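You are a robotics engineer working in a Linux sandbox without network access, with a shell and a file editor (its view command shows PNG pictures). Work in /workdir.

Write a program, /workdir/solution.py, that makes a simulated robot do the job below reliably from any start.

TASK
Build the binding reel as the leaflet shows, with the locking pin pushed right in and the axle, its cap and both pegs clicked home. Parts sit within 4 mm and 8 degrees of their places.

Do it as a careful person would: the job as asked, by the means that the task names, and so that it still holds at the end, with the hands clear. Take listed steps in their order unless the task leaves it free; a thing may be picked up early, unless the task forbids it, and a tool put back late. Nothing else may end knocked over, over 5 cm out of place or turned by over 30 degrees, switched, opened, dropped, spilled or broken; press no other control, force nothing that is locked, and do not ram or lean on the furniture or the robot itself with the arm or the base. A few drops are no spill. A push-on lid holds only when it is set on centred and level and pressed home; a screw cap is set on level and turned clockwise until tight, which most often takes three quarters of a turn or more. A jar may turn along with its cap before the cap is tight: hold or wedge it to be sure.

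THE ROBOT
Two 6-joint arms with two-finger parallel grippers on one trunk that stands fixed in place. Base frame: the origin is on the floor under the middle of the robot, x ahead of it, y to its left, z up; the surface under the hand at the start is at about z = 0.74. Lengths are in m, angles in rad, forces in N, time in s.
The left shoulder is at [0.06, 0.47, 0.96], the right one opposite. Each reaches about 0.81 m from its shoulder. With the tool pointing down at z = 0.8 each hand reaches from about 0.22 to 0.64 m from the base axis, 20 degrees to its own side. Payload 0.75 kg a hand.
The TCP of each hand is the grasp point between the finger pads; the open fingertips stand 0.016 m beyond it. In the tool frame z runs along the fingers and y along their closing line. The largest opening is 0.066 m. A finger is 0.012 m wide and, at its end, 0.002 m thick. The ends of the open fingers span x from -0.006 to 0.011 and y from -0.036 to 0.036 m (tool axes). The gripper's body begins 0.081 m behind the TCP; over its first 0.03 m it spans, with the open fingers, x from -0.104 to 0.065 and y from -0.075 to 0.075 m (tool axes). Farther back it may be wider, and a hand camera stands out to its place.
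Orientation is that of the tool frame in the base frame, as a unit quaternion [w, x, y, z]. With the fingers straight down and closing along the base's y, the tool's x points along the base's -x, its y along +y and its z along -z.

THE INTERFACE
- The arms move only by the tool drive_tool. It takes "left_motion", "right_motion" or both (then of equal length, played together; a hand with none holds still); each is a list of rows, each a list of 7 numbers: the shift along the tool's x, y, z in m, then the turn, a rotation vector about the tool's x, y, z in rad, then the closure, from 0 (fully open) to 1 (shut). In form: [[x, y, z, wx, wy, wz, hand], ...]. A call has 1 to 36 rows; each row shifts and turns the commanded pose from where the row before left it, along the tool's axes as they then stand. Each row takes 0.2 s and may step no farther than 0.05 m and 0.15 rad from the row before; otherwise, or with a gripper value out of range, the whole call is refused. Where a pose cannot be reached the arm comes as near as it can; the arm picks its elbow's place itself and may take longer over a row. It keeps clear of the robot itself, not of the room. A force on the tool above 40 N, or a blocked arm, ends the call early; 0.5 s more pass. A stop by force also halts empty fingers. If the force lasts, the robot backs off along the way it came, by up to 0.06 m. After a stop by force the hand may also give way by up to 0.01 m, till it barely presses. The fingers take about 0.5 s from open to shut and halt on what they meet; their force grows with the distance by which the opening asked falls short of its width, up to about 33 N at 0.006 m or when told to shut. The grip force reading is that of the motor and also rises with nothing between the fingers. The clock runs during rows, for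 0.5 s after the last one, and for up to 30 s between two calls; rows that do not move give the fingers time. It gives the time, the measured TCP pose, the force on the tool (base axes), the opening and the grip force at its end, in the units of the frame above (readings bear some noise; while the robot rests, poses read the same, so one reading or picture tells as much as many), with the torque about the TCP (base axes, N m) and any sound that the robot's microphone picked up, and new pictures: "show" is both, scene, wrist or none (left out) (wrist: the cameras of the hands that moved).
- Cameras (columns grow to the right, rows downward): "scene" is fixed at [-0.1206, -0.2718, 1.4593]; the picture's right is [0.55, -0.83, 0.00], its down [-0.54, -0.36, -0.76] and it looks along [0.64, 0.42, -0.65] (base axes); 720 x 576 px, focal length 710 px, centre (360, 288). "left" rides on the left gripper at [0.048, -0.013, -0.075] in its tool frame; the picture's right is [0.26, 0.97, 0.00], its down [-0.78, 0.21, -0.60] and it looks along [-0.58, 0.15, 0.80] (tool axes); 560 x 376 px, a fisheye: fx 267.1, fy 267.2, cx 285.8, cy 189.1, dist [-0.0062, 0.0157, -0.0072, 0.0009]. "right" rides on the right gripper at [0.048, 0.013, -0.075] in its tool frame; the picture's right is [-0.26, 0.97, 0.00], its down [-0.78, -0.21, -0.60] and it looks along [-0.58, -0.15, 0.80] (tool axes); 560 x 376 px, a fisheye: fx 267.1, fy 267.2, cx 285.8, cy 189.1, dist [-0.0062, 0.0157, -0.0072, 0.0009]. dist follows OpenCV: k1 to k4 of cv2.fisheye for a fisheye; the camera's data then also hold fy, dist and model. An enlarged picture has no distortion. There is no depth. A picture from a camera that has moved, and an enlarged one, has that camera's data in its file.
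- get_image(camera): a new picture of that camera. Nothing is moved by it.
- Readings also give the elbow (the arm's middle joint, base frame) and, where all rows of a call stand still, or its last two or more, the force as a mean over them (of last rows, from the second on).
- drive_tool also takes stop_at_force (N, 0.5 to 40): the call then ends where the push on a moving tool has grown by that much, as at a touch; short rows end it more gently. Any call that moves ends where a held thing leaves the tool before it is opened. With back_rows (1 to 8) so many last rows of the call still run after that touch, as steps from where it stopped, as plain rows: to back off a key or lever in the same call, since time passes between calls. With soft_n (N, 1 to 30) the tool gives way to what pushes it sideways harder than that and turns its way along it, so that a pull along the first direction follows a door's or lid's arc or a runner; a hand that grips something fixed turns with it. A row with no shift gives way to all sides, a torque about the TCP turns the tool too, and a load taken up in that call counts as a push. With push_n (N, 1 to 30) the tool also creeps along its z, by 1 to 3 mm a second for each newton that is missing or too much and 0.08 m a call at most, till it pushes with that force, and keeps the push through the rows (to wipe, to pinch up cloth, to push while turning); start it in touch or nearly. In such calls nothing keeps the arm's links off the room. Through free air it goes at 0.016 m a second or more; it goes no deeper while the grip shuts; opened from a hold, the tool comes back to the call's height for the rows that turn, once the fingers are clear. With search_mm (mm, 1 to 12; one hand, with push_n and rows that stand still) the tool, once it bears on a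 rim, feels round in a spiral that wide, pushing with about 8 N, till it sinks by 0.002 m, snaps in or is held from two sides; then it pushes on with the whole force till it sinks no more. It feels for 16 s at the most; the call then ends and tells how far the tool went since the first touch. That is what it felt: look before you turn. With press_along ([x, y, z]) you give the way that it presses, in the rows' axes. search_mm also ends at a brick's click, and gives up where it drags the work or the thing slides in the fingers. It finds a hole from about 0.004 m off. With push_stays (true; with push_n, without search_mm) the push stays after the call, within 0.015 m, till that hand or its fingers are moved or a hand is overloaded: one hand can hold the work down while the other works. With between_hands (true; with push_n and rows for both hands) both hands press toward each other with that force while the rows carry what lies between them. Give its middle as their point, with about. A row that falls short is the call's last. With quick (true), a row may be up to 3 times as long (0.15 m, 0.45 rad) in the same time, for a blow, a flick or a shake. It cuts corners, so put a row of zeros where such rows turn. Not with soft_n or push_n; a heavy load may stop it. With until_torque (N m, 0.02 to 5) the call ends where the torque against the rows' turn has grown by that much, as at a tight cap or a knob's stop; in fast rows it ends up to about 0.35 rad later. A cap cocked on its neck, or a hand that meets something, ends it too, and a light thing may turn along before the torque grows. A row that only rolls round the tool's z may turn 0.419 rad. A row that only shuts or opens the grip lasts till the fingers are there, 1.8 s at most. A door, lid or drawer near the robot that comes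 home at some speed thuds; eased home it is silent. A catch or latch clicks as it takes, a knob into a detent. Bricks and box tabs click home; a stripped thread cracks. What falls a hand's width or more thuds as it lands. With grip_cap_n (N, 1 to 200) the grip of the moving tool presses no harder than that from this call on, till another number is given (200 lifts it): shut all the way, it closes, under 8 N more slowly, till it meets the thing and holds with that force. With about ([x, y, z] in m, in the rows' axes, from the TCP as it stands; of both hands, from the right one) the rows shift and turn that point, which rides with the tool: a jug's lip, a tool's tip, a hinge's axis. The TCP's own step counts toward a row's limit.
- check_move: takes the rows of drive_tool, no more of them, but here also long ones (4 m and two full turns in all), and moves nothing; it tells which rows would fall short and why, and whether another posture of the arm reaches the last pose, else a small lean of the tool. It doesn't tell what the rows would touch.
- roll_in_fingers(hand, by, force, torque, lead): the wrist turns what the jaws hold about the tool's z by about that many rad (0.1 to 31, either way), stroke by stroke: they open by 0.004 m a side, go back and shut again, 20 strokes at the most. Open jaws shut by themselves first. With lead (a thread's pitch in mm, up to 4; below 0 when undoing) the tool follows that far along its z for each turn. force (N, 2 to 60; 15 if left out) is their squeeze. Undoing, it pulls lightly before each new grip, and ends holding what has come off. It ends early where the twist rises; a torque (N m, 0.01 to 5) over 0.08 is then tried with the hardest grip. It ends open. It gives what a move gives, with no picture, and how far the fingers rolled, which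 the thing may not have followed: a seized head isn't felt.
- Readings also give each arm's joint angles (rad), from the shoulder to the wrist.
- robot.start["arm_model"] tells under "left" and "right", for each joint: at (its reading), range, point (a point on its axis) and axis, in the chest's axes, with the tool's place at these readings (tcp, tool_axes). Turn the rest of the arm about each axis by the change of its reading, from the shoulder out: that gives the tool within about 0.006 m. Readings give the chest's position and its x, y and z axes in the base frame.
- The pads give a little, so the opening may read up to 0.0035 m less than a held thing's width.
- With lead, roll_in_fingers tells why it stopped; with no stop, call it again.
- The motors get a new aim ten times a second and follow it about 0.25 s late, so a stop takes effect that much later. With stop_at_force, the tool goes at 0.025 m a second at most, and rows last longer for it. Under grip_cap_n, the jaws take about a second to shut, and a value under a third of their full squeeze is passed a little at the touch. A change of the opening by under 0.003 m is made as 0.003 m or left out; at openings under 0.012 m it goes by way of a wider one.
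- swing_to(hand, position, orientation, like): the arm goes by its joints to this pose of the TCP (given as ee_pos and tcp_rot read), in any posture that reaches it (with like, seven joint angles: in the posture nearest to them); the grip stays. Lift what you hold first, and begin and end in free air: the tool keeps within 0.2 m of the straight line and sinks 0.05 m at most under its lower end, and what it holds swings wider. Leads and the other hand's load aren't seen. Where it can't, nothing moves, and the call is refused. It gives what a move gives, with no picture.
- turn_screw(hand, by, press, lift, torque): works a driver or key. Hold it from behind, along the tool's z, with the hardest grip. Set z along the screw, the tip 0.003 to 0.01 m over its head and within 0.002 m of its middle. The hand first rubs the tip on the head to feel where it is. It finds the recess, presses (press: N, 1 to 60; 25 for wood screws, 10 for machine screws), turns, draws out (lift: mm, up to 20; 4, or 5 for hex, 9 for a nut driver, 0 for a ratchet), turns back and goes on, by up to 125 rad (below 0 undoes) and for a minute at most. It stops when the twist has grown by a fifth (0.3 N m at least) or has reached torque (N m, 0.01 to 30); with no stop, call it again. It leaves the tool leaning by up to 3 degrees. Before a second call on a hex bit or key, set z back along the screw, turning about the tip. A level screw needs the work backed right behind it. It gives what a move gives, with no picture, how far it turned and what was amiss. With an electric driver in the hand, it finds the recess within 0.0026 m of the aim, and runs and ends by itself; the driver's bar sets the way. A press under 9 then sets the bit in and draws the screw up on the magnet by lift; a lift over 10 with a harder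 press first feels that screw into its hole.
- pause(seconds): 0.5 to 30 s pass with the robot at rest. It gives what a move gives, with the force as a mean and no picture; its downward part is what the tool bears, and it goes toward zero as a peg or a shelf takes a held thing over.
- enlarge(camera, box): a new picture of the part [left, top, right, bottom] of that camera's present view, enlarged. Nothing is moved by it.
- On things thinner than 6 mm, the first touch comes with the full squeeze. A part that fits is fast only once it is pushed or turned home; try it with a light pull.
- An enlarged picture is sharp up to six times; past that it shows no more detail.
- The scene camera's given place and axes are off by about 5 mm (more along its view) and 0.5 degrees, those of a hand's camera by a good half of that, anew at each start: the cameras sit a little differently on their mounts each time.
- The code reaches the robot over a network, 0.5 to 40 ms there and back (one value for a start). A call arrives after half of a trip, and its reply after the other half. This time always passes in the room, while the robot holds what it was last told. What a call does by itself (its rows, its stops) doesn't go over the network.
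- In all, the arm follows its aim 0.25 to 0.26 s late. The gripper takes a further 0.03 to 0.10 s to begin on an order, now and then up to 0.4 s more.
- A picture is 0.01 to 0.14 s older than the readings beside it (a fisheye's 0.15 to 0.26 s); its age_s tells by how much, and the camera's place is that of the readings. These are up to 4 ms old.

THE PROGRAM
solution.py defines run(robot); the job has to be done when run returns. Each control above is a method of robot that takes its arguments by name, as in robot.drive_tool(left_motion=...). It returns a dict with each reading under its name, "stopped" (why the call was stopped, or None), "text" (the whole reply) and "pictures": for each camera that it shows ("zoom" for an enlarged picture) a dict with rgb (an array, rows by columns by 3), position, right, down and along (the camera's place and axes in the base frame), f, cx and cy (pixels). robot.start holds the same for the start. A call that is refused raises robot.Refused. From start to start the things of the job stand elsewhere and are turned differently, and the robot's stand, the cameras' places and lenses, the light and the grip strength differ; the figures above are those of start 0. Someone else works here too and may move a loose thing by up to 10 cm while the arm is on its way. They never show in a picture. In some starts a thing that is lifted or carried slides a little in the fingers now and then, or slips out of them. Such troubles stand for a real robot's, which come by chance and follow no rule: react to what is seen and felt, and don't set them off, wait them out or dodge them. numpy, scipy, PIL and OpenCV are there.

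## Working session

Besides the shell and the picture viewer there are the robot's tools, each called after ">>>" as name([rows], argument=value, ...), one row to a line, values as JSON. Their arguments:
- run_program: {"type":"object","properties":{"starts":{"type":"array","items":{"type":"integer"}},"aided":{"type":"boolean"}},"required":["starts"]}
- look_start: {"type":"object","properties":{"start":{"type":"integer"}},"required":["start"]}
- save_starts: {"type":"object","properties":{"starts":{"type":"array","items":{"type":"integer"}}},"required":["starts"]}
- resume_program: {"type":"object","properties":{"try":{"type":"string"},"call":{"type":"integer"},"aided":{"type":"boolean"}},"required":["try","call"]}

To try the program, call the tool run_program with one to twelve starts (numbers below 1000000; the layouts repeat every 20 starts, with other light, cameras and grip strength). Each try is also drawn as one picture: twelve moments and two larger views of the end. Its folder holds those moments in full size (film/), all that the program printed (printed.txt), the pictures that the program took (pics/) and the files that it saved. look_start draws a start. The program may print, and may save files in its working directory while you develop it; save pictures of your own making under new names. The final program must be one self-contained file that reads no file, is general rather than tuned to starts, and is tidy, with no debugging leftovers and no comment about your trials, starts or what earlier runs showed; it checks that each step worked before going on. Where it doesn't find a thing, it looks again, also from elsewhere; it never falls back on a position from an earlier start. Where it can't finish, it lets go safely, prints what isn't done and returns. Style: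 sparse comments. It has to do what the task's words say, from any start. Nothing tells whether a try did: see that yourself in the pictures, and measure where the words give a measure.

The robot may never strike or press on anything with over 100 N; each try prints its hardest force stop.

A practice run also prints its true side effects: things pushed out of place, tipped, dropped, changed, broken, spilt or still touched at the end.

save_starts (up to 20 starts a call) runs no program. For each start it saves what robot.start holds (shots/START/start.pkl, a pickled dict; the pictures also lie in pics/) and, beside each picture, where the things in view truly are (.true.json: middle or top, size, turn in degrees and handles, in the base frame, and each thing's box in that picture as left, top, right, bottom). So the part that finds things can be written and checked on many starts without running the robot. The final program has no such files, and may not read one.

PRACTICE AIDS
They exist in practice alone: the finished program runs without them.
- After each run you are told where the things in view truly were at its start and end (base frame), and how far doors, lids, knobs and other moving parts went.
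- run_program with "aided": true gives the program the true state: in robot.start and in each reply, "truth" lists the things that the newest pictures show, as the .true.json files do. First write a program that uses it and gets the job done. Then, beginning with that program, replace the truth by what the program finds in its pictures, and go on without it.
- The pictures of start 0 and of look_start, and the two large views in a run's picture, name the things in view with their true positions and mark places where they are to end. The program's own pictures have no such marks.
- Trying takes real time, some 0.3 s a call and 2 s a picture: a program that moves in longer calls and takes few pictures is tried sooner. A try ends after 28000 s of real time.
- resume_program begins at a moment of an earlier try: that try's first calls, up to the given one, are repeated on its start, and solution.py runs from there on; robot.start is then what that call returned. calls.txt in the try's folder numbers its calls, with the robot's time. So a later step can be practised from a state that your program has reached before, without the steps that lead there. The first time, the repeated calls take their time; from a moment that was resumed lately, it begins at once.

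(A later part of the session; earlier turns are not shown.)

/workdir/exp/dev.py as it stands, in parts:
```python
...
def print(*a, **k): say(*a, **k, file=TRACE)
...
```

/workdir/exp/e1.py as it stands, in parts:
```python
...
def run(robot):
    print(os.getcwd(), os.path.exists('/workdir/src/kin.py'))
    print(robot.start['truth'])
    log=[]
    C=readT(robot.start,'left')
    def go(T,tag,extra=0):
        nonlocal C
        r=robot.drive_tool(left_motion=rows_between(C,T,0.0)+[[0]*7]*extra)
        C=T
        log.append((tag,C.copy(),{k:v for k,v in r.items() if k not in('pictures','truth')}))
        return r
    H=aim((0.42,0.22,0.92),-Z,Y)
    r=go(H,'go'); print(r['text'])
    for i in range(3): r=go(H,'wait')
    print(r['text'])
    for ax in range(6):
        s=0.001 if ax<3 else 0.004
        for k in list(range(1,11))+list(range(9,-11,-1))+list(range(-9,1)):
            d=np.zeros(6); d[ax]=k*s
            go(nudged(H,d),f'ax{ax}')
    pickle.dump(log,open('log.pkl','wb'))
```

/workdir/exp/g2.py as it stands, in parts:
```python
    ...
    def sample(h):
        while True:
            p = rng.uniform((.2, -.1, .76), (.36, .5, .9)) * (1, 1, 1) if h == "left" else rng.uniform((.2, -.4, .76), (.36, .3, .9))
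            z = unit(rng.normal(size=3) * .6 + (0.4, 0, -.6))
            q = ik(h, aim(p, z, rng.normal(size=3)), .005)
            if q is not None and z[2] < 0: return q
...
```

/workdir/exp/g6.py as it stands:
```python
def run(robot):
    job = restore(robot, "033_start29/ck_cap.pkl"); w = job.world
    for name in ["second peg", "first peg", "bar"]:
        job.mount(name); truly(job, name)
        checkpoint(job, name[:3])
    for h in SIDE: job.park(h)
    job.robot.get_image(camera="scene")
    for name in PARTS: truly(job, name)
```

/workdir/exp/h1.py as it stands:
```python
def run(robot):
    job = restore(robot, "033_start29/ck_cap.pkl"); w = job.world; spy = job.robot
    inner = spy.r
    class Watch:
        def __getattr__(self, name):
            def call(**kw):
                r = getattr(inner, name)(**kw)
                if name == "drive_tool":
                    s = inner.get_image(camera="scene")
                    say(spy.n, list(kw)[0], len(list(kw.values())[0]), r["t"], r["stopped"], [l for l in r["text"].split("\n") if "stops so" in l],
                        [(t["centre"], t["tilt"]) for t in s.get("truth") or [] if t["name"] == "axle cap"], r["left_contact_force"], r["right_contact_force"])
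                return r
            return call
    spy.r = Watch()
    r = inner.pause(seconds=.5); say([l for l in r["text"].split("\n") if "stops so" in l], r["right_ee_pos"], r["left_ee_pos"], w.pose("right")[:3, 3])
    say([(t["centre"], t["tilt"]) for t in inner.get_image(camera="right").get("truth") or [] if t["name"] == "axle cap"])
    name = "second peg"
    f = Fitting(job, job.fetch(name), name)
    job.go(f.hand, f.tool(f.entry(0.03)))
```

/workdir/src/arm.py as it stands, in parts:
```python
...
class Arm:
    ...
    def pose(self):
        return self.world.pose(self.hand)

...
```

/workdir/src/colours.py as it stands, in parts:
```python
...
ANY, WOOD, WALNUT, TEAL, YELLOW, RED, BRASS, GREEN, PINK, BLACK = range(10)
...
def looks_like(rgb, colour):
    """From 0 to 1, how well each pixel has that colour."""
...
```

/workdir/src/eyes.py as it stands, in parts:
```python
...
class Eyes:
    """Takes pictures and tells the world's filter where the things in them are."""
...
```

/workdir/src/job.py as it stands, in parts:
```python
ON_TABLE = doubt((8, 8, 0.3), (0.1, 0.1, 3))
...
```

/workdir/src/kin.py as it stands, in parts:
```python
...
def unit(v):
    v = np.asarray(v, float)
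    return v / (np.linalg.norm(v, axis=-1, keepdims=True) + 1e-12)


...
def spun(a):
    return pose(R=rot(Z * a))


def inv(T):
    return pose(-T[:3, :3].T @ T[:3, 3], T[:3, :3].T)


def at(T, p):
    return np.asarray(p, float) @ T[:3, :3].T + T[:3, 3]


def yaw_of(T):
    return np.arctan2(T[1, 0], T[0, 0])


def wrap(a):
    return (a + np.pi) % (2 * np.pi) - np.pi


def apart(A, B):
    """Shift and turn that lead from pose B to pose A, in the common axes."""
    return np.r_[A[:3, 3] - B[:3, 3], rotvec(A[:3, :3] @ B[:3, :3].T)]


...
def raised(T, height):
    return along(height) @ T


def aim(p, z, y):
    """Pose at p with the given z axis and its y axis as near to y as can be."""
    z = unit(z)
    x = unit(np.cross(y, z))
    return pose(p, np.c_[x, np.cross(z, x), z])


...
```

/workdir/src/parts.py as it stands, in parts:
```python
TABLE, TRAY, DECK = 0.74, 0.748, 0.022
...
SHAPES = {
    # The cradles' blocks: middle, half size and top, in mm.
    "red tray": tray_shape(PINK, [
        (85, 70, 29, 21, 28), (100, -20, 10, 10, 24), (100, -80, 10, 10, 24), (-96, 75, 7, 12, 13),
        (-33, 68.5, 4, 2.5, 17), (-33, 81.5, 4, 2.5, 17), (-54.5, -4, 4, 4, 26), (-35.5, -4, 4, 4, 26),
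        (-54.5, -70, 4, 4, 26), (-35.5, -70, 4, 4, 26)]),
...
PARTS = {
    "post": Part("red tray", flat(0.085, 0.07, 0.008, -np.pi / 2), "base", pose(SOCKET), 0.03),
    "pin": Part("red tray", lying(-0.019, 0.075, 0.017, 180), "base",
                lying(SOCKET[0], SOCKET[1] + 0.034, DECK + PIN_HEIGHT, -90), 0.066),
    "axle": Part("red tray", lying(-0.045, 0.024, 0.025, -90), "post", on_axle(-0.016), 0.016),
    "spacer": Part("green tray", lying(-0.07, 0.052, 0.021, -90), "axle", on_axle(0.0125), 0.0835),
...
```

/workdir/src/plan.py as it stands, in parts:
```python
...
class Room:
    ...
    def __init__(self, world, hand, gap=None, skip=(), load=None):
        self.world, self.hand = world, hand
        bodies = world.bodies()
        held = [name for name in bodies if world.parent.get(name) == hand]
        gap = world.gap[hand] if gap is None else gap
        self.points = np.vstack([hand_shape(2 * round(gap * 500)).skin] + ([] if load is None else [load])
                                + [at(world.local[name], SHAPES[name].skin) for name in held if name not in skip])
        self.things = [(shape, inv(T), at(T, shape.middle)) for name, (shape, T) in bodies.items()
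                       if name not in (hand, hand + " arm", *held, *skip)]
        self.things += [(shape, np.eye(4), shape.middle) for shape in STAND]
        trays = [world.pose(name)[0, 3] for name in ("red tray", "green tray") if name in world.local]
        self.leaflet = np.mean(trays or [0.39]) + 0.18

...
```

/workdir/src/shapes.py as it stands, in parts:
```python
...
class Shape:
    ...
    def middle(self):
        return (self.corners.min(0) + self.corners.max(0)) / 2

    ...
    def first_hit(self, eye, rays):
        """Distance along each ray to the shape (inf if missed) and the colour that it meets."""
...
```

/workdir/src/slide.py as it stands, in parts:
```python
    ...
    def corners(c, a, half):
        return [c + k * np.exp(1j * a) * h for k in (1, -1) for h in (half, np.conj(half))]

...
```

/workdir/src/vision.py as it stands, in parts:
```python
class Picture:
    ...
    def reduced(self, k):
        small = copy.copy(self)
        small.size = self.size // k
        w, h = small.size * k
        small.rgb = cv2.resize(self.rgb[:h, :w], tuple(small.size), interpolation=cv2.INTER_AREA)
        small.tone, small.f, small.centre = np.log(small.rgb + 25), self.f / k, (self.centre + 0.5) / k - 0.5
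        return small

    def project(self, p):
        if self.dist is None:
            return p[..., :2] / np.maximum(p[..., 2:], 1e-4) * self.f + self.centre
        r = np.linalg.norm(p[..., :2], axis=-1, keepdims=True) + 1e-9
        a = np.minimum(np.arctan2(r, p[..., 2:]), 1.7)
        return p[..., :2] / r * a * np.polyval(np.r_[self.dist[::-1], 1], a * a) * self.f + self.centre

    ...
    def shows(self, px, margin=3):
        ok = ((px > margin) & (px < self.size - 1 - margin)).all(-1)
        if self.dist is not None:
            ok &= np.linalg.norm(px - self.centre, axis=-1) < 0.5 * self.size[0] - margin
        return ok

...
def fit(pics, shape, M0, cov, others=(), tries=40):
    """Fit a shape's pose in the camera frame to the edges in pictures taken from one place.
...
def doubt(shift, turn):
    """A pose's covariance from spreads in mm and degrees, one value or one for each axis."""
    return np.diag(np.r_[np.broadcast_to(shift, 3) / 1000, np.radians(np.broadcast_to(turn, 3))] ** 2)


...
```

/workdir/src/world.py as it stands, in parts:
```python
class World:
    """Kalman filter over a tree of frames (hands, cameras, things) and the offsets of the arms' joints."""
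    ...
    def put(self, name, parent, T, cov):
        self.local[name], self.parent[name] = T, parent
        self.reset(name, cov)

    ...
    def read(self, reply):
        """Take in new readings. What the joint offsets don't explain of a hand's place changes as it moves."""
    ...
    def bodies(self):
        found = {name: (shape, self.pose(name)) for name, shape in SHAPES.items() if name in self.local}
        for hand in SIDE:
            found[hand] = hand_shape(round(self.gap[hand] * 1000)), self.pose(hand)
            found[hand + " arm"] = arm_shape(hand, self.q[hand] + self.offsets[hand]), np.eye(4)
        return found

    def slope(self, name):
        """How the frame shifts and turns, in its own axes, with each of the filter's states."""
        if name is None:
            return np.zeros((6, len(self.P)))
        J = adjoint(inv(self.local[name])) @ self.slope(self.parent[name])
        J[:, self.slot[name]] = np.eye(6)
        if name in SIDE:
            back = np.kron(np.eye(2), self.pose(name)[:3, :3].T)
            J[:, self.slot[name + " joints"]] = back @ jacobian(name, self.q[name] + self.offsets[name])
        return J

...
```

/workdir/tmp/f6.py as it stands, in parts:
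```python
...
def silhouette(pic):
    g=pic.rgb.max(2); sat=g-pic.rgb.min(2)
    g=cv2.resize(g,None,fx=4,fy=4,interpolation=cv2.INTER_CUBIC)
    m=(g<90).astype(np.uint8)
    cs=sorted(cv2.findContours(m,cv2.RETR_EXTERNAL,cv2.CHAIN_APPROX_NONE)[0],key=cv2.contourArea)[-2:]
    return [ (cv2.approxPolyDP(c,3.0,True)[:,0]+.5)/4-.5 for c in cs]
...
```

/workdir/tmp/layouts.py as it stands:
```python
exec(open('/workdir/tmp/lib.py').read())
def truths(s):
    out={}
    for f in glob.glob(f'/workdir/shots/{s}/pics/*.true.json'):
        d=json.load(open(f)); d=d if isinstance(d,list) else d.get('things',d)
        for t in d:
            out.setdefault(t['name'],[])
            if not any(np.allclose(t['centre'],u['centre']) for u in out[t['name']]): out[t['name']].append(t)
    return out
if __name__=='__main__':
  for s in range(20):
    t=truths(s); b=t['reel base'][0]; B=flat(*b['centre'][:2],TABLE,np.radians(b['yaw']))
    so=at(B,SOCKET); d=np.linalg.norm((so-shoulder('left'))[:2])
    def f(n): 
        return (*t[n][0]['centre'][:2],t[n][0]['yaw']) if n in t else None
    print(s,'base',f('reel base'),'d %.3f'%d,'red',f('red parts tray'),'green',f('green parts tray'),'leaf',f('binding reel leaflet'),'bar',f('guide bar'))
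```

>>> resume_program(try="033_start29", call=627, aided=true)

```text
start 29: the program ran to its end; ended at 824 s after 32 calls; force stops 0; side effects: br peg1 is still touched; picture: runs/036_start29/film.png
truly, at the start (base frame, m): reel base middle [0.434, 0.262, 0.766], turned -86.0 degrees; reel post middle [0.529, 0.66, 0.808], turned -96.0 degrees; locking pin middle [0.382, 0.665, 0.757], turned -90.0 degrees; spacer middle [0.372, 0.011, 0.761], turned -164.0 degrees; plain disc middle [0.517, 0.038, 0.803], turned -167.0 degrees; binding roll middle [0.516, -0.029, 0.786], turned -164.0 degrees; crank disc middle [0.515, -0.11, 0.803], turned 89.0 degrees; guide bar middle [0.474, 0.588, 0.754], turned -99.0 degrees; reel axle middle [0.399, 0.562, 0.765], turned -91.0 degrees; axle cap middle [0.37, -0.071, 0.762], turned 92.0 degrees; guide peg middle [0.544, 0.57, 0.776], turned -90.0 degrees; guide peg middle [0.544, 0.51, 0.776], turned -90.0 degrees; green parts tray middle [0.441, -0.042, 0.755], turned -91.0 degrees; red parts tray middle [0.444, 0.59, 0.754], turned -90.0 degrees; binding reel leaflet middle [0.748, 0.219, 0.873], turned -81.0 degrees
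truly, at the end (base frame, m): reel base middle [0.393, 0.188, 0.766], turned 180.0 degrees; reel post middle [0.472, 0.166, 0.822], turned 0.0 degrees; spacer middle [0.362, 0.131, 0.77], turned 69.0 degrees; plain disc middle [0.448, 0.166, 0.861], turned 88.0 degrees; binding roll middle [0.428, 0.166, 0.86], turned 90.0 degrees; crank disc middle [0.395, 0.166, 0.86], turned 89.0 degrees; guide bar middle [0.473, 0.588, 0.754], turned -99.0 degrees; reel axle middle [0.423, 0.166, 0.861], turned 85.0 degrees; axle cap middle [0.367, 0.168, 0.857], turned 59.0 degrees; guide peg middle [0.543, 0.57, 0.776], turned -90.0 degrees; guide peg middle [0.396, 0.251, 0.821], turned 91.0 degrees; green parts tray middle [0.441, -0.042, 0.755], turned -91.0 degrees; red parts tray middle [0.443, 0.59, 0.754], turned -90.0 degrees; binding reel leaflet middle [0.753, 0.22, 0.873], turned -82.0 degrees
['stops so far: 1, the hardest at 46 N'] [0.3466, 0.141, 0.9128] [0.2963, 0.2405, 0.8342] [0.35 0.13 0.91]
[([0.368, 0.168, 0.857], 108)]
628 right_motion 36 794.3 None ['stops so far: 1, the hardest at 46 N'] [([0.368, 0.168, 0.857], 108)] [0.6, -0.4, -1.4] [4.2, 0.3, 1.2]
629 right_motion 5 795.9 None ['stops so far: 1, the hardest at 46 N'] [([0.368, 0.168, 0.857], 108)] [-0.7, -0.8, -1.0] [3.0, -1.1, 1.4]
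630 left_motion 3 797.3 None ['stops so far: 1, the hardest at 46 N'] [([0.368, 0.168, 0.857], 108)] [0.2, -0.1, -0.4] [2.9, -0.5, 0.1]
631 left_motion 21 802.5 None ['stops so far: 1, the hardest at 46 N'] [([0.368, 0.168, 0.857], 108)] [-3.8, 0.4, 1.1] [2.7, -0.2, 0.4]
635 left_motion 7 806.1 None ['stops so far: 1, the hardest at 46 N'] [([0.368, 0.168, 0.857], 108)] [-3.5, 0.6, 1.6] [1.9, -0.9, 0.1]
636 left_motion 2 807.1 None ['stops so far: 1, the hardest at 46 N'] [([0.368, 0.168, 0.857], 108)] [-2.0, 0.5, 1.2] [1.1, -1.2, 0.1]
637 left_motion 2 808.1 None ['stops so far: 1, the hardest at 46 N'] [([0.368, 0.168, 0.857], 108)] [-3.8, 0.8, 0.8] [1.2, -0.4, 0.3]
638 left_motion 2 809.1 None ['stops so far: 1, the hardest at 46 N'] [([0.368, 0.168, 0.857], 108)] [-1.5, -0.1, 0.4] [2.3, -0.7, -0.1]
639 left_motion 3 810.5 None ['stops so far: 1, the hardest at 46 N'] [([0.368, 0.168, 0.857], 108)] [-2.6, 1.1, 1.4] [2.0, -0.4, -0.9]
640 left_motion 8 812.8 None ['stops so far: 1, the hardest at 46 N'] [([0.368, 0.168, 0.857], 108)] [-0.2, 0.2, -3.1] [1.3, -0.8, 0.0]
644 left_motion 36 822.6 None ['stops so far: 1, the hardest at 46 N'] [([0.368, 0.168, 0.857], 108)] [0.9, 0.4, 1.1] [0.5, -0.5, -0.7]
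645 left_motion 5 824.2 None ['stops so far: 1, the hardest at 46 N'] [([0.367, 0.168, 0.857], 107)] [0.2, 0.5, 1.9] [1.5, 0.2, 0.6]
```

```bash
cd /workdir; python3 - <<'EOF'
import cv2,glob,numpy as np
ims=[]
for f in sorted(glob.glob('runs/033_start29/film/*'))[2:6]+sorted(glob.glob('runs/029_start29/film/*'))[4:8]:
    im=cv2.imread(f); h,w=im.shape[:2]; c=im[int(h*.25):int(h*.7),int(w*.38):int(w*.68)]; c=cv2.resize(c,(350,330),interpolation=cv2.INTER_CUBIC); cv2.putText(c,f[5:8]+f[-9:-4],(5,20),0,.6,(255,255,0),2); ims.append(c)
cv2.imwrite('tmp/b.png',np.vstack([np.hstack(ims[:4]),np.hstack(ims[4:])]))
EOF
```

```text
(no output)
```

View /workdir/tmp/b.png

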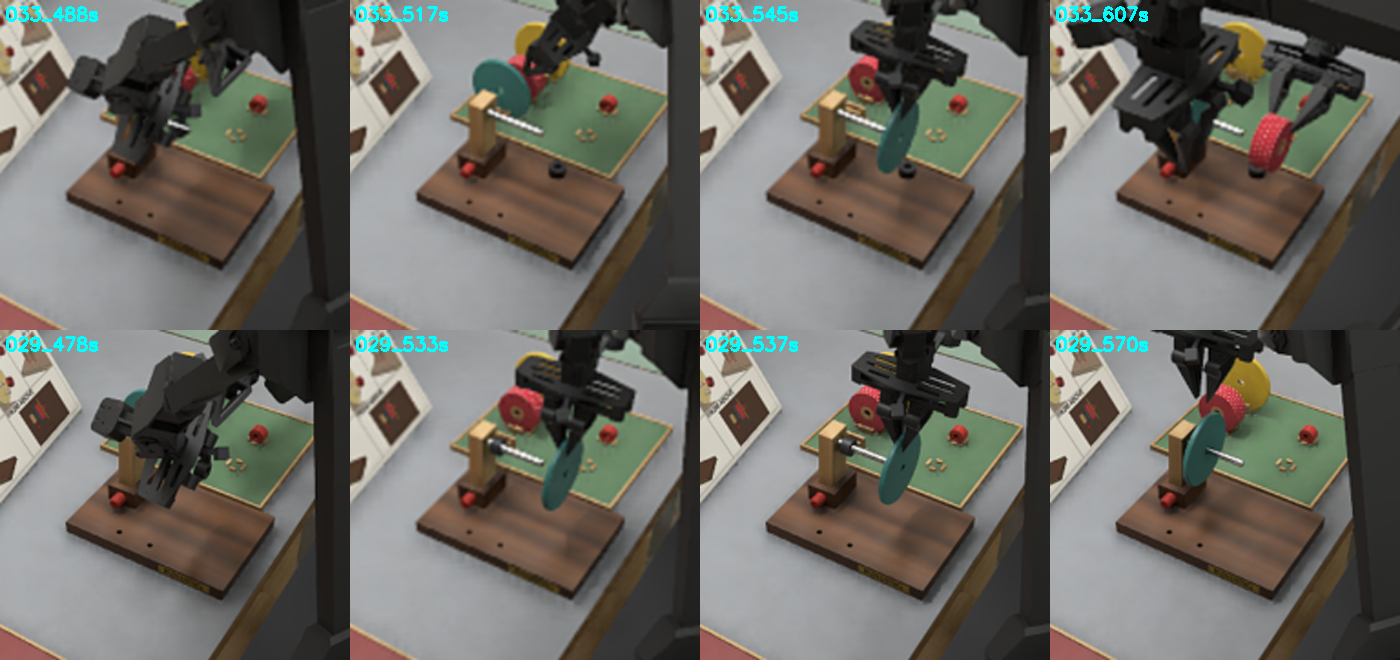

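```bash
cd /workdir
python3 - <<'EOF'
import cv2,numpy as np
ims=[]
for s in range(20):
    im=cv2.imread(f'shots/{s}/pics/000_scene.png'); im=cv2.resize(im,(280,224),interpolation=cv2.INTER_AREA); cv2.putText(im,str(s),(5,20),0,.6,(255,255,0),2); ims.append(im)
cv2.imwrite('tmp/b.png',np.vstack([np.hstack(ims[i:i+5]) for i in range(0,20,5)]))
EOF
python3 tmp/layouts.py | cut -c1-200
```

```text
0 base (0.465, 0.23, -24.0) d 0.389 red None green (0.492, -0.13, -89.0) leaf None bar (0.524, 0.49, -90.0)
1 base (0.451, 0.174, 27.0) d 0.440 red None green (0.446, -0.156, -97.0) leaf None bar (0.468, 0.49, -17.0)
2 base (0.41, 0.207, 170.0) d 0.519 red None green (0.437, -0.151, -80.0) leaf None bar (0.442, 0.477, -109.0)
3 base (0.545, 0.229, 104.0) d 0.582 red None green (0.482, -0.108, -90.0) leaf None bar (0.511, 0.492, -95.0)
4 base (0.451, 0.225, -58.0) d 0.403 red None green (0.486, -0.104, -89.0) leaf None bar (0.524, 0.49, -90.0)
5 base (0.506, 0.109, 45.0) d 0.549 red None green (0.494, -0.19, -90.0) leaf None bar (0.513, 0.421, -129.0)
6 base (0.478, 0.187, 119.0) d 0.569 red None green (0.442, -0.143, -86.0) leaf None bar (0.441, 0.494, -104.0)
7 base (0.533, 0.214, -110.0) d 0.554 red None green (0.484, -0.134, -89.0) leaf None bar (0.51, 0.552, -86.0)
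8 base (0.428, 0.116, 142.0) d 0.593 red (0.436, 0.444, -92.0) green (0.444, -0.19, -90.0) leaf (0.76, 0.099, -76.0) bar (0.475, 0.457, 20.0)
9 base (0.434, 0.262, -86.0) d 0.410 red None green (0.441, -0.042, -91.0) leaf (0.748, 0.219, -81.0) bar (0.474, 0.588, -99.0)
10 base (0.426, 0.271, -59.0) d 0.364 red (0.394, 0.59, -90.0) green (0.387, -0.046, -93.0) leaf (0.7, 0.282, -89.0) bar (0.407, 0.606, -95.0)
11 base (0.456, 0.289, -78.0) d 0.413 red None green (0.428, -0.085, -98.0) leaf None bar (0.464, 0.584, -84.0)
12 base (0.483, 0.308, -94.0) d 0.458 red (0.494, 0.59, -90.0) green (0.488, -0.029, -88.0) leaf None bar (0.522, 0.561, -105.0)
13 base (0.411, 0.28, 105.0) d 0.444 red None green (0.444, -0.034, -97.0) leaf (0.724, 0.313, -91.0) bar (0.449, 0.566, 71.0)
14 base (0.404, 0.223, -16.0) d 0.341 red None green (0.446, -0.135, -82.0) leaf (0.759, 0.188, -92.0) bar (0.46, 0.576, 74.0)
15 base (0.477, 0.205, -156.0) d 0.559 red None green (0.481, -0.095, -95.0) leaf None bar (0.509, 0.511, -72.0)
16 base (0.479, 0.109, 133.0) d 0.631 red (0.444, 0.447, -104.0) green (0.43, -0.232, -90.0) leaf None bar (0.466, 0.434, 26.0)
17 base (0.46, 0.248, 152.0) d 0.538 red None green (0.493, -0.133, -82.0) leaf None bar (0.489, 0.493, -88.0)
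18 base (0.417, 0.146, -153.0) d 0.535 red None green (0.44, -0.146, -89.0) leaf (0.726, 0.15, -90.0) bar (0.447, 0.458, 85.0)
19 base (0.402, 0.217, -109.0) d 0.430 red None green (0.386, -0.118, -91.0) leaf None bar (0.43, 0.547, 62.0)
```

View /workdir/tmp/b.png

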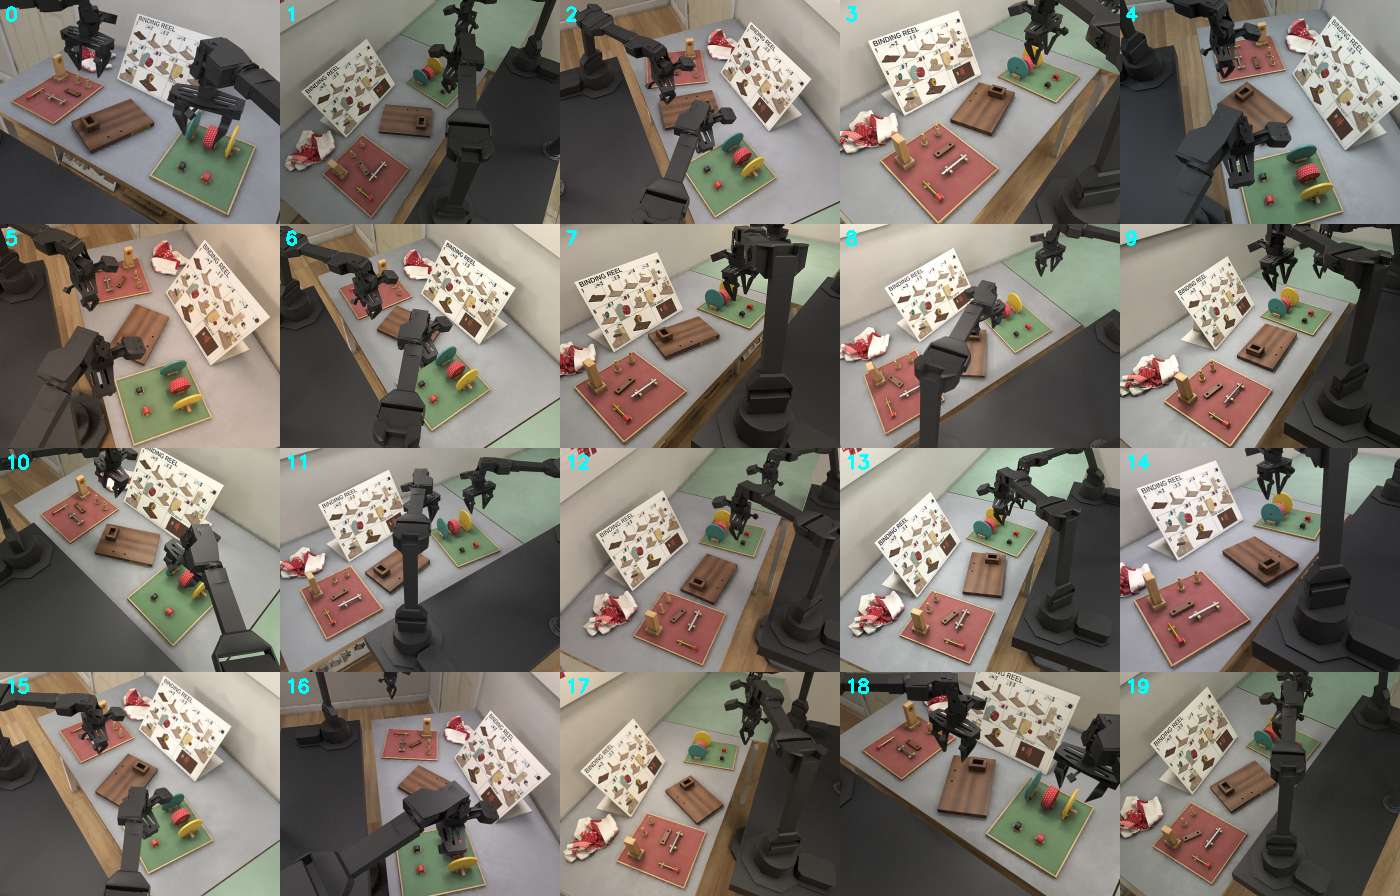

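```bash
cd /workdir; cat > src/find.py <<'EOF'


# The directions, in a thing's own frame, that may point down when it lies loose.
RESTS = {"post": (-Z, X, -X, Y, -Y), "pin": (X - 0.076 * Z,), "axle": (X + 0.036 * Z,), "spacer": (X, -Z),
         "plain disc": (X, -Z), "roll": (X, -Z), "crank disc": (X, -Z, Z - 0.31 * X), "cap": (X, Z, -Z),
         "first peg": (X, -Z), "second peg": (X, -Z), "bar": (-Z, Y)}
SUPPORTS = "base", "red tray", "green tray"
TABLE_MIDDLE, TABLE_HALF = np.array([0.46, 0.2]), np.array([0.3, 0.66])


def resting_poses(name):
    """Ways in which a thing can lie on a level support with its middle over the origin."""
    shape, poses = SHAPES[name], []
    for down in RESTS.get(name, [-Z]):
        T = inv(aim(shape.middle, -down, X if abs(down[1]) > 0.5 else Y))
        T = raised(T, -at(T, shape.corners)[:, 2].min())
        alike = shape.tubes and abs(down[2]) == 1 and down[0] == 0 and name != "crank disc"
        poses += [spun(yaw) @ T for yaw in np.linspace(0, 2 * np.pi, 1 if alike else 48, endpoint=False)]
    return poses


def support_height(bodies, point):
    tops = [bodies[name][1][2, 3] + (DECK if name == "base" else TRAY - TABLE) for name in SUPPORTS
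            if name in bodies and (abs(at(inv(bodies[name][1]), point)[:2]) < SHAPES[name].corners[:, :2].max(0)).all()]
    return max(tops, default=TABLE)


def edge_field(image, faint):
    """Edge strengths from 0 to 1 as complex numbers whose angles are twice those of the edges."""
    g = (cv2.Scharr(image, -1, 1, 0) + 1j * cv2.Scharr(image, -1, 0, 1)) / 16
    g = (np.atleast_3d(g) ** 2).sum(2)
    return g / (np.abs(g) + faint ** 2)


def top_view(pic, camera, grid, colours, others):
    """The picture laid on a level grid, as planes of evidence for these colours and for edges."""
    eye, local = camera[:3, 3], at(inv(camera), grid)
    pixel = np.linalg.norm(local, axis=2).min() / pic.f[0]
    pic = pic.reduced(max(int(np.linalg.norm(grid[0, 1] - grid[0, 0]) / pixel), 1))
    px = pic.project(local)
    rgb, coarse = pic.sample(pic.rgb, px), grid[::3, ::3]
    rays, hidden = unit(coarse - eye).reshape(-1, 3), False
    for name, (shape, T) in others.items():
        far, colour = shape.first_hit(at(inv(T), eye), rays @ T[:3, :3])
        hidden |= np.isfinite(far) & ((colour == WOOD) | (name not in SUPPORTS))
    hidden = cv2.resize(hidden.reshape(coarse.shape[:2]).astype(np.float32), grid.shape[1::-1])
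    edges = edge_field(np.log(rgb + 25), 0.12)
    planes = np.dstack([looks_like(rgb, colour) for colour in colours] + [edges.real, edges.imag])
    return (planes * ((1 - hidden) * pic.shows(px, 1) * (local[..., 2] > 0))[..., None]).astype(np.float32)


def stencil(shape, T, eye, centre, cell, half, colours):
    """What the planes of a top view would show round `centre` with the shape at pose T."""
    paint = np.zeros((2 * half + 1,) * 2, np.uint8)
    for solid in sorted(shape.solids, key=lambda solid: -np.linalg.norm(at(T, solid.middle) - eye)):
        rays = at(T, solid.points) - eye
        spots = (eye + rays * (centre[2] - eye[2]) / rays[:, 2:] - centre)[:, 1::-1] / cell + half
        cv2.fillConvexPoly(paint, cv2.convexHull(np.round(spots * 8).astype(np.int32)), solid.colour + 1, shift=3)
    body = (paint > 0).astype(np.float32)
    ring, edges = cv2.dilate(body, np.ones((7, 7))) - body, edge_field(cv2.blur(body, (3, 3)), 0.4)
    planes = [((paint == colour + 1) - ring / ring.sum() * (paint == colour + 1).sum()) / body.sum() for colour in colours]
    return np.dstack(planes + [part * 1.5 / np.abs(edges).sum() for part in (edges.real, edges.imag)]).astype(np.float32)


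def likely_poses(pic, camera, name, others, middle, reach, count=8):
    """Where a thing may lie within that reach of a point, as (score, pose), by matching its silhouette."""
    shape, eye, tile = SHAPES[name], camera[:3, 3], 56
    colours = [c for c in dict.fromkeys(solid.colour for solid in shape.solids) if c != ANY]
    cell = max(shape.radius / 24, 0.001)
    half, poses, found = int(shape.radius / cell * 1.5) + 5, resting_poses(name), []
    counts = np.ceil(np.broadcast_to(reach, 2) * 2 / cell / tile).astype(int)
    x, y = (m + (np.arange(n * tile + 2 * half) - half - n * tile / 2) * cell for m, n in zip(middle, counts))
    height = TABLE + (shape.middle[2] if name in SUPPORTS else 0.02)
    grid = np.dstack([*np.meshgrid(x, y, indexing="ij"), np.full((len(x), len(y)), height)])
    planes = top_view(pic, camera, grid, colours, others)
    for i, j in np.ndindex(*counts) if colours or planes.any() else ():
        patch = planes[i * tile:(i + 1) * tile + 2 * half, j * tile:(j + 1) * tile + 2 * half]
        centre = grid[i * tile + half + tile // 2, j * tile + half + tile // 2]
        if np.abs(patch[..., :len(colours) or 2]).sum() < 40:
            continue
        for T in poses:
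            floor = support_height(others, centre) if name in PARTS else TABLE
            sight = (centre - eye) / (centre[2] - eye[2])
            lift = floor + at(T, shape.middle)[2] - height
            T = pose(centre + sight * lift - Z * at(T, shape.middle)[2]) @ T
            scores = cv2.matchTemplate(patch, stencil(shape, T, eye, centre, cell, half, colours), cv2.TM_CCORR)
            _, score, _, spot = cv2.minMaxLoc(scores)
            shift = (np.array(spot[::-1]) - tile // 2) * cell * (1 + lift / (height - eye[2]))
            found.append((score, pose(np.r_[shift, 0]) @ T))
    kept = []
    for score, T in sorted(found, key=lambda pair: -pair[0]):
        if len(kept) < count and all(np.linalg.norm(at(T, shape.middle) - at(other, shape.middle)) > shape.radius / 3
                                     or np.linalg.norm(apart(T, other)[3:]) > 0.45 for _, other in kept):
            kept.append((score, T))
    return kept
EOF
cat > tmp/f1.py <<'EOF'
exec(open('/workdir/tmp/layouts.py').read().split("if __name__")[0])
TR={"base":"reel base","red tray":"red parts tray","green tray":"green parts tray","bar":"guide bar"}
cams=sys.argv[1].split(','); names=sys.argv[2].split(',')
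for s in range(20):
    st=pickle.load(open(f'/workdir/shots/{s}/start.pkl','rb')); w=World(st); ey=Eyes(type('R',(),dict(start=st)),w); t=truths(s)
    for cam in cams:
      out=[]
      for name in names:
        t0=time.time(); C=w.pose(cam+' camera'); pic=ey.lens[cam]; B=w.bodies()
        c=likely_poses(pic,C,name,B,TABLE_MIDDLE,TABLE_HALF); t1=time.time()-t0
        fits=[]
        for sc,T in c[:4]:
            f=fit([pic],SHAPES[name],inv(C)@T,doubt((6,6,6),(2,2,3)) if cam=='scene' else doubt((8,8,12),4),[(sh,inv(C)@N) for sh,N in B.values()])
            if f: fits.append((sc,f.share,f.support,C@f.pose))
        if not fits: out.append(name+' none'); continue
        fits.sort(key=lambda a:-a[0]*a[1]*a[2]**.5); sc,sh,su,T=fits[0]
        tt=t.get(TR[name]); e=''
        if tt: e='err %3.0f %4.0f'%(np.linalg.norm(T[:2,3]-tt[0]['centre'][:2])*1000, np.degrees(wrap(yaw_of(T)-np.radians(tt[0]['yaw']+(90 if 'tray' in name else 0)))))
        out.append(f"{name} {sc:.2f} {sh:.2f}/{su:.0f} (2nd {fits[1][0] if len(fits)>1 else 0:.2f} {fits[1][1] if len(fits)>1 else 0:.2f}) {e} {t1:.1f}s")
      print(s,cam,' | '.join(out))
EOF
python3 tmp/f1.py scene "base,red tray,green tray"
```

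```text
0 scene base 2.12 0.92/292 (2nd 2.14 0.66) err   7   -0 9.6s | red tray 1.72 0.72/224 (2nd 1.64 0.70)  9.7s | green tray 1.47 0.91/289 (2nd 1.41 0.90) err   6    1 9.8s
1 scene base 2.07 0.95/214 (2nd 2.07 0.66) err   7    0 9.5s | red tray 1.83 0.94/244 (2nd 1.77 0.94)  9.2s | green tray 1.05 0.33/135 (2nd 1.05 0.33) err 653 -176 8.2s
2 scene base 0.84 0.44/80 (2nd 0.89 0.39) err 685   99 10.4s | red tray 0.74 0.79/81 (2nd 0.74 0.79)  9.1s | green tray 1.31 0.73/178 (2nd 1.25 0.73) err   5   -0 8.2s
3 scene base 2.15 0.97/288 (2nd 2.11 0.67) err   5    0 8.0s | red tray 1.70 0.89/358 (2nd 1.65 0.90)  8.7s | green tray 1.12 0.59/150 (2nd 1.08 0.54) err   2   -0 8.8s
4 scene base 0.98 0.53/105 (2nd 0.98 0.46) err 280 -120 9.1s | red tray 1.05 0.80/134 (2nd 1.03 0.80)  8.7s | green tray 1.14 0.77/202 (2nd 1.10 0.77) err   4   -0 8.9s
5 scene base 1.39 0.91/120 (2nd 1.39 0.58) err   6    1 7.3s | red tray 0.82 0.73/109 (2nd 0.85 0.63)  8.4s | green tray 1.55 0.80/257 (2nd 1.49 0.81) err   6    0 7.6s
6 scene base 0.89 0.25/68 (2nd 0.89 0.24) err 304  156 7.6s | red tray 0.75 0.70/92 (2nd 0.76 0.69)  7.5s | green tray 0.96 0.81/154 (2nd 0.92 0.81) err  10    0 7.5s
7 scene base 2.12 0.95/262 (2nd 2.12 0.67) err   8   -0 7.7s | red tray 1.70 0.87/325 (2nd 1.63 0.87)  7.6s | green tray 1.02 0.31/182 (2nd 1.01 0.31) err 688  174 9.4s
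8 scene base 0.90 0.89/91 (2nd 0.90 0.62) err   2    0 9.5s | red tray 1.14 0.80/143 (2nd 1.12 0.80) err   1   -0 9.4s | green tray 1.22 0.56/117 (2nd 1.18 0.56) err   5   -0 9.2s
9 scene base 1.98 0.97/265 (2nd 1.96 0.68) err   3    0 8.9s | red tray 1.72 0.85/294 (2nd 1.76 0.74)  8.0s | green tray 0.97 0.40/96 (2nd 1.00 0.29) err   8    0 8.0s
10 scene base 2.03 0.96/251 (2nd 2.03 0.65) err   5   -0 8.3s | red tray 1.79 0.74/199 (2nd 1.71 0.72) err   9    0 8.5s | green tray 1.06 0.47/100 (2nd 1.01 0.47) err  42    1 7.9s
11 scene base 0.94 0.95/146 (2nd 0.94 0.88) err  11    0 7.9s | red tray 1.90 0.91/269 (2nd 1.85 0.90)  9.3s | green tray 1.21 0.54/154 (2nd 1.17 0.54) err  19    0 8.6s
12 scene base 1.99 0.96/251 (2nd 1.99 0.73) err   9   -1 7.6s | red tray 1.82 0.94/301 (2nd 1.75 0.94) err   8   -0 7.8s | green tray 1.20 0.55/127 (2nd 1.16 0.53) err  13   -0 7.9s
13 scene base 2.08 0.97/247 (2nd 2.07 0.67) err  13   -0 8.8s | red tray 1.84 0.80/262 (2nd 1.81 0.74)  8.7s | green tray 1.12 0.55/131 (2nd 1.08 0.52) err  11   -1 8.8s
14 scene base 2.09 0.94/295 (2nd 2.09 0.69) err   7    0 8.2s | red tray 1.61 0.90/366 (2nd 1.55 0.90)  9.6s | green tray 0.93 0.34/207 (2nd 0.93 0.34) err 703  -26 9.8s
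15 scene base 1.67 0.93/200 (2nd 1.67 0.66) err  19    0 9.6s | red tray 1.08 0.79/138 (2nd 1.04 0.82)  9.5s | green tray 0.89 0.85/142 (2nd 0.85 0.86) err  17   -1 9.4s
16 scene base 0.93 0.43/97 (2nd 0.95 0.40) err 321 -149 9.6s | red tray 1.73 0.74/166 (2nd 1.67 0.73) err   8   -0 8.7s | green tray 0.79 0.91/118 (2nd 0.73 0.91) err  10   -0 7.6s
17 scene base 2.16 0.95/233 (2nd 2.16 0.66) err   5   -1 8.0s | red tray 1.71 0.92/270 (2nd 1.64 0.92)  7.7s | green tray 1.33 0.52/121 (2nd 1.29 0.51) err   1   -1 8.1s
18 scene base 1.93 0.96/289 (2nd 1.93 0.68) err  14    0 7.5s | red tray 1.29 0.80/181 (2nd 1.21 0.80)  7.4s | green tray 1.61 0.90/331 (2nd 1.56 0.90) err  12    0 7.7s
19 scene base 1.72 0.95/222 (2nd 1.72 0.63) err   6   -0 7.3s | red tray 1.80 0.92/290 (2nd 1.73 0.92)  7.2s | green tray 1.13 0.34/163 (2nd 1.11 0.33) err 653    3 7.2s
```

```bash
cd /workdir; cat > tmp/f2.py <<'EOF'
exec(open('/workdir/tmp/layouts.py').read().split("if __name__")[0])
import cProfile,pstats
s=0; st=pickle.load(open(f'/workdir/shots/{s}/start.pkl','rb')); w=World(st); ey=Eyes(type('R',(),dict(start=st)),w)
C=w.pose('scene camera'); pic=ey.lens['scene']; B=w.bodies()
cProfile.run("likely_poses(pic,C,'base',B,TABLE_MIDDLE,TABLE_HALF)",'tmp/prof')
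pstats.Stats('tmp/prof').sort_stats('tottime').print_stats(5)
print(cv2.__version__,cv2.getNumThreads())
EOF
python3 tmp/f2.py | tail -14 | cut -c1-150
```

```text
         59129 function calls (59127 primitive calls) in 8.035 seconds

   Ordered by: internal time
   List reduced from 195 to 5 due to restriction <5>

   ncalls  tottime  percall  cumtime  percall filename:lineno(function)
      384    7.464    0.019    7.464    0.019 {matchTemplate}
      385    0.086    0.000    0.127    0.000 find:28(edge_field)
      384    0.084    0.000    0.365    0.001 find:52(stencil)
        1    0.059    0.059    8.035    8.035 find:65(likely_poses)
     2556    0.034    0.000    0.034    0.000 {method 'reduce' of 'numpy.ufunc' objects}


4.12.0 2
```

```bash
cd /workdir; python3 - <<'EOF'
p='src/find.py'; s=open(p).read()
i=s.index('def stencil(')
s=s[:i]+'''def stencil(solids, T, eye, centre, cell, half, colours):
    """What the planes of a top view would show round `centre` with these (colour, corners) at pose T."""
    paint = np.zeros((2 * half + 1,) * 2, np.uint8)
    for colour, corners in sorted(solids, key=lambda solid: at(T, solid[1])[:, 2].max()):
        rays = at(T, corners) - eye
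        spots = (eye + rays * (centre[2] - eye[2]) / rays[:, 2:] - centre)[:, 1::-1] / cell + half
        cv2.fillConvexPoly(paint, cv2.convexHull(np.round(spots * 8).astype(np.int32)), colour + 1, shift=3)
    body = np.float32(paint > 0)
    ring, edges = cv2.dilate(body, np.ones((7, 7))) - body, edge_field(cv2.blur(body, (3, 3)), 0.4)
    planes = [(inside - ring * inside.sum() / (ring.sum() + 1)) / body.sum()
              for inside in (np.float32(paint == colour + 1) for colour in colours)]
    return np.float32(planes + [part / np.abs(edges).sum() for part in (edges.real, edges.imag)])


def likely_poses(world, camera, pic, name, middle, reach, count=8):
    """Where a thing, with all that it carries, may lie within that reach of a point, by matching its silhouette."""
    shape, view, tile = SHAPES[name], world.pose(camera + " camera"), 56
    others, eye = world.bodies(), view[:3, 3]
    solids = [(solid.colour, at(inv(world.pose(name)) @ others[member][1], solid.points))
              for member in world.family(name) for solid in SHAPES[member].solids]
    others = {other: body for other, body in others.items() if other not in world.family(name)}
    colours = list({colour for colour, _ in solids} - {ANY})
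    cell = max(shape.radius / 24, 0.001)
    half, poses, found = int(shape.radius / cell * 1.5) + 8, resting_poses(name), []
    counts, size = np.ceil(np.multiply(reach, 2) / cell / tile).astype(int), tile + 2 * half
    x, y = (m + (np.arange(n * tile + 2 * half) - half - n * tile / 2) * cell for m, n in zip(middle, counts))
    height = TABLE + (shape.middle[2] if name in SUPPORTS else 0.02)
    grid = np.dstack([*np.meshgrid(x, y, indexing="ij"), np.full((len(x), len(y)), height)])
    planes = top_view(pic, view, grid, colours, others)
    for i, j in np.ndindex(*counts):
        patch = planes[:, i * tile:i * tile + size, j * tile:j * tile + size]
        if np.abs(patch[:len(colours) or 2]).sum() < 40:
            continue
        centre, spectrum = grid[i * tile + size // 2, j * tile + size // 2], fft.rfft2(patch, (160, 160))
        floor = support_height(others, centre) if name in PARTS else TABLE
        for T in poses:
            lift = floor + at(T, shape.middle)[2] - height
            T = pose(centre + (centre - eye) * lift / (height - eye[2]) - Z * at(T, shape.middle)[2]) @ T
            wanted = fft.rfft2(stencil(solids, T, eye, centre, cell, half, colours), (160, 160))
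            _, score, _, spot = cv2.minMaxLoc(fft.irfft2((spectrum * wanted.conj()).sum(0))[:tile, :tile])
            shift = (np.array(spot[::-1]) - tile // 2) * cell * (1 + lift / (height - eye[2]))
            found.append((score, pose(np.r_[shift, 0]) @ T))
    kept = []
    for score, T in sorted(found, key=lambda pair: -pair[0]):
        if len(kept) < count and all(np.linalg.norm(at(T, shape.middle) - at(other, shape.middle)) > shape.radius / 3
                                     or np.linalg.norm(apart(T, other)[3:]) > 0.45 for _, other in kept):
            kept.append((score, T))
    return kept
'''
s=s.replace('''    planes = np.dstack([looks_like(rgb, colour) for colour in colours] + [edges.real, edges.imag])
    return (planes * ((1 - hidden) * pic.shows(px, 1) * (local[..., 2] > 0))[..., None]).astype(np.float32)''','''    planes = [looks_like(rgb, colour) for colour in colours] + [edges.real, edges.imag]
    return np.float32(planes * ((1 - hidden) * pic.shows(px, 1) * (local[..., 2] > 0)))''')
open(p,'w').write(s)
p='src/kin.py'; s=open(p).read()
s=s.replace("import cv2\n","import cv2\nfrom scipy import fft\n"); open(p,'w').write(s)
p='src/world.py'; s=open(p).read()
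s=s.replace('''    def slope(self''','''    def family(self, name):
        """A thing and all that it carries."""
        return [name] + [member for child, parent in self.parent.items() if parent == name for member in self.family(child)]

    def slope(self''')
open(p,'w').write(s)
EOF
cat > tmp/f1.py <<'EOF'
exec(open('/workdir/tmp/layouts.py').read().split("if __name__")[0])
TR={"base":"reel base","red tray":"red parts tray","green tray":"green parts tray","bar":"guide bar"}
cams=sys.argv[1].split(','); names=sys.argv[2].split(',')
for s in range(20):
    st=pickle.load(open(f'/workdir/shots/{s}/start.pkl','rb')); t=truths(s)
    for cam in cams:
      out=[]
      for name in names:
        w=World(st); ey=Eyes(type('R',(),dict(start=st)),w)
        w.put(name,None,np.eye(4),ON_TABLE)
        for n,p in PARTS.items():
            if p.tray==name and p.cradle is not None: w.put(n,name,p.cradle,ON_TABLE)
        t0=time.time(); C=w.pose(cam+' camera'); pic=ey.lens[cam]
        c=likely_poses(w,cam,pic,name,TABLE_MIDDLE,TABLE_HALF); t1=time.time()-t0
        fits=[]
        for sc,T in c[:4]:
            w.local[name]=T; B=w.bodies(); B.pop(name)
            f=fit([pic],SHAPES[name],inv(C)@T,doubt((6,6,6),(2,2,3)) if cam=='scene' else doubt((8,8,12),4),[(sh,inv(C)@N) for sh,N in B.values()])
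            if f: fits.append((sc,f.share,f.support,C@f.pose))
        if not fits: out.append(name+' none'); continue
        fits.sort(key=lambda a:-a[0]*a[1]); sc,sh,su,T=fits[0]
        tt=t.get(TR[name]); e='yaw %.0f'%np.degrees(yaw_of(T))
        if tt: e='err %3.0f %4.0f'%(np.linalg.norm(T[:2,3]-tt[0]['centre'][:2])*1000, np.degrees(wrap(yaw_of(T)-np.radians(tt[0]['yaw']+(90 if 'tray' in name else 0)))))
        out.append(f"{name[:4]} {sc:.2f} {sh:.2f}/{su:.0f} ({fits[1][0] if len(fits)>1 else 0:.2f} {fits[1][1] if len(fits)>1 else 0:.2f}) {e} {t1:.0f}s")
      print(s,cam[0],' | '.join(out))
EOF
python3 tmp/f1.py scene "base,red tray,green tray"
```

```text
0 s base 1.70 0.92/292 (1.73 0.65) err   7   -0 1s | red  1.26 0.78/219 (1.05 0.72) yaw 0 2s | gree 0.99 0.95/289 (0.98 0.90) err   6    1 2s
1 s base 1.68 0.95/214 (1.68 0.66) err   7    0 1s | red  1.39 0.95/241 (1.31 0.94) yaw -3 1s | gree 0.68 0.67/61 (0.48 0.54) err   7   -1 1s
2 s base 0.69 0.39/81 (0.70 0.31) err 689  -78 1s | red  0.51 0.79/81 (0.49 0.79) yaw 165 1s | gree 1.15 0.92/179 (0.90 0.73) err   5   -0 1s
3 s base 1.73 0.97/288 (1.70 0.67) err   5    0 1s | red  1.16 0.94/356 (1.17 0.89) yaw -5 1s | gree 0.96 0.72/146 (0.73 0.35) err   3   -0 1s
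4 s base 0.81 0.53/105 (0.81 0.46) err 280 -120 1s | red  0.77 0.82/133 (0.75 0.80) yaw -0 1s | gree 0.94 0.92/194 (0.82 0.77) err   4   -0 1s
5 s base 1.08 0.91/120 (1.08 0.58) err   6    1 1s | red  0.67 0.78/109 (0.61 0.63) yaw -3 1s | gree 1.23 0.90/252 (1.10 0.81) err   6    0 1s
6 s base 0.75 0.25/68 (0.75 0.24) err 304  156 1s | red  0.49 0.70/89 (0.46 0.73) yaw 180 1s | gree 0.89 0.96/150 (0.71 0.81) err  10    0 1s
7 s base 1.71 0.95/262 (1.72 0.67) err   8   -0 1s | red  1.07 0.93/326 (1.14 0.86) yaw -5 1s | gree 0.56 0.48/48 (0.71 0.30) err  27   -1 1s
8 s base 0.73 0.89/91 (0.73 0.62) err   2    0 1s | red  0.86 0.85/139 (0.84 0.80) err   2   -0 1s | gree 1.04 0.67/120 (0.66 0.53) err   4    0 1s
9 s base 1.60 0.97/265 (1.59 0.68) err   3    0 1s | red  1.39 0.81/276 (1.16 0.90) yaw 0 1s | gree 0.86 0.68/115 (0.67 0.38) err   5   -0 1s
10 s base 1.66 0.96/252 (1.66 0.64) err   5   -0 1s | red  1.23 0.78/199 (1.14 0.71) err   9    0 1s | gree 0.88 0.97/172 (0.77 0.97) err   6    1 1s
11 s base 0.75 0.95/148 (0.75 0.88) err  10    0 1s | red  1.45 0.99/279 (1.32 0.90) yaw 0 2s | gree 1.08 0.65/149 (0.62 0.52) err  20    0 2s
12 s base 1.61 0.96/251 (1.61 0.73) err   9   -1 1s | red  1.42 0.98/299 (1.20 0.93) err   8   -0 1s | gree 0.96 0.63/128 (0.70 0.53) err  13   -0 2s
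13 s base 1.69 0.97/247 (1.68 0.67) err  13   -0 1s | red  1.42 0.82/253 (1.21 0.83) yaw -0 1s | gree 0.98 0.66/128 (0.53 0.52) err  15   -1 1s
14 s base 1.70 0.94/295 (1.70 0.69) err   7    0 1s | red  1.27 0.95/364 (1.09 0.90) yaw -18 1s | gree 0.61 0.54/47 (0.61 0.37) err   8    3 2s
15 s base 1.37 0.93/200 (1.37 0.66) err  19    0 1s | red  0.72 0.80/130 (0.71 0.79) yaw 180 2s | gree 0.74 0.94/138 (0.63 0.86) err  16   -0 2s
16 s base 0.77 0.38/93 (0.75 0.38) err 364  -57 1s | red  1.14 0.76/164 (1.02 0.73) err   8   -0 1s | gree 0.71 0.94/116 (0.55 0.91) err  10   -0 1s
17 s base 1.74 0.95/233 (1.74 0.66) err   5   -1 1s | red  1.26 0.96/270 (1.20 0.91) yaw 1 1s | gree 1.16 0.67/124 (0.59 0.55) err   1   -1 1s
18 s base 1.57 0.96/289 (1.57 0.68) err  14    0 1s | red  0.92 0.87/179 (0.79 0.82) yaw -3 1s | gree 1.28 0.97/331 (1.16 0.90) err  12    0 1s
19 s base 1.42 0.95/222 (1.42 0.63) err   6   -0 1s | red  1.45 0.95/289 (1.29 0.92) yaw 2 2s | gree 0.61 0.55/80 (0.77 0.34) err   7   -1 2s
```

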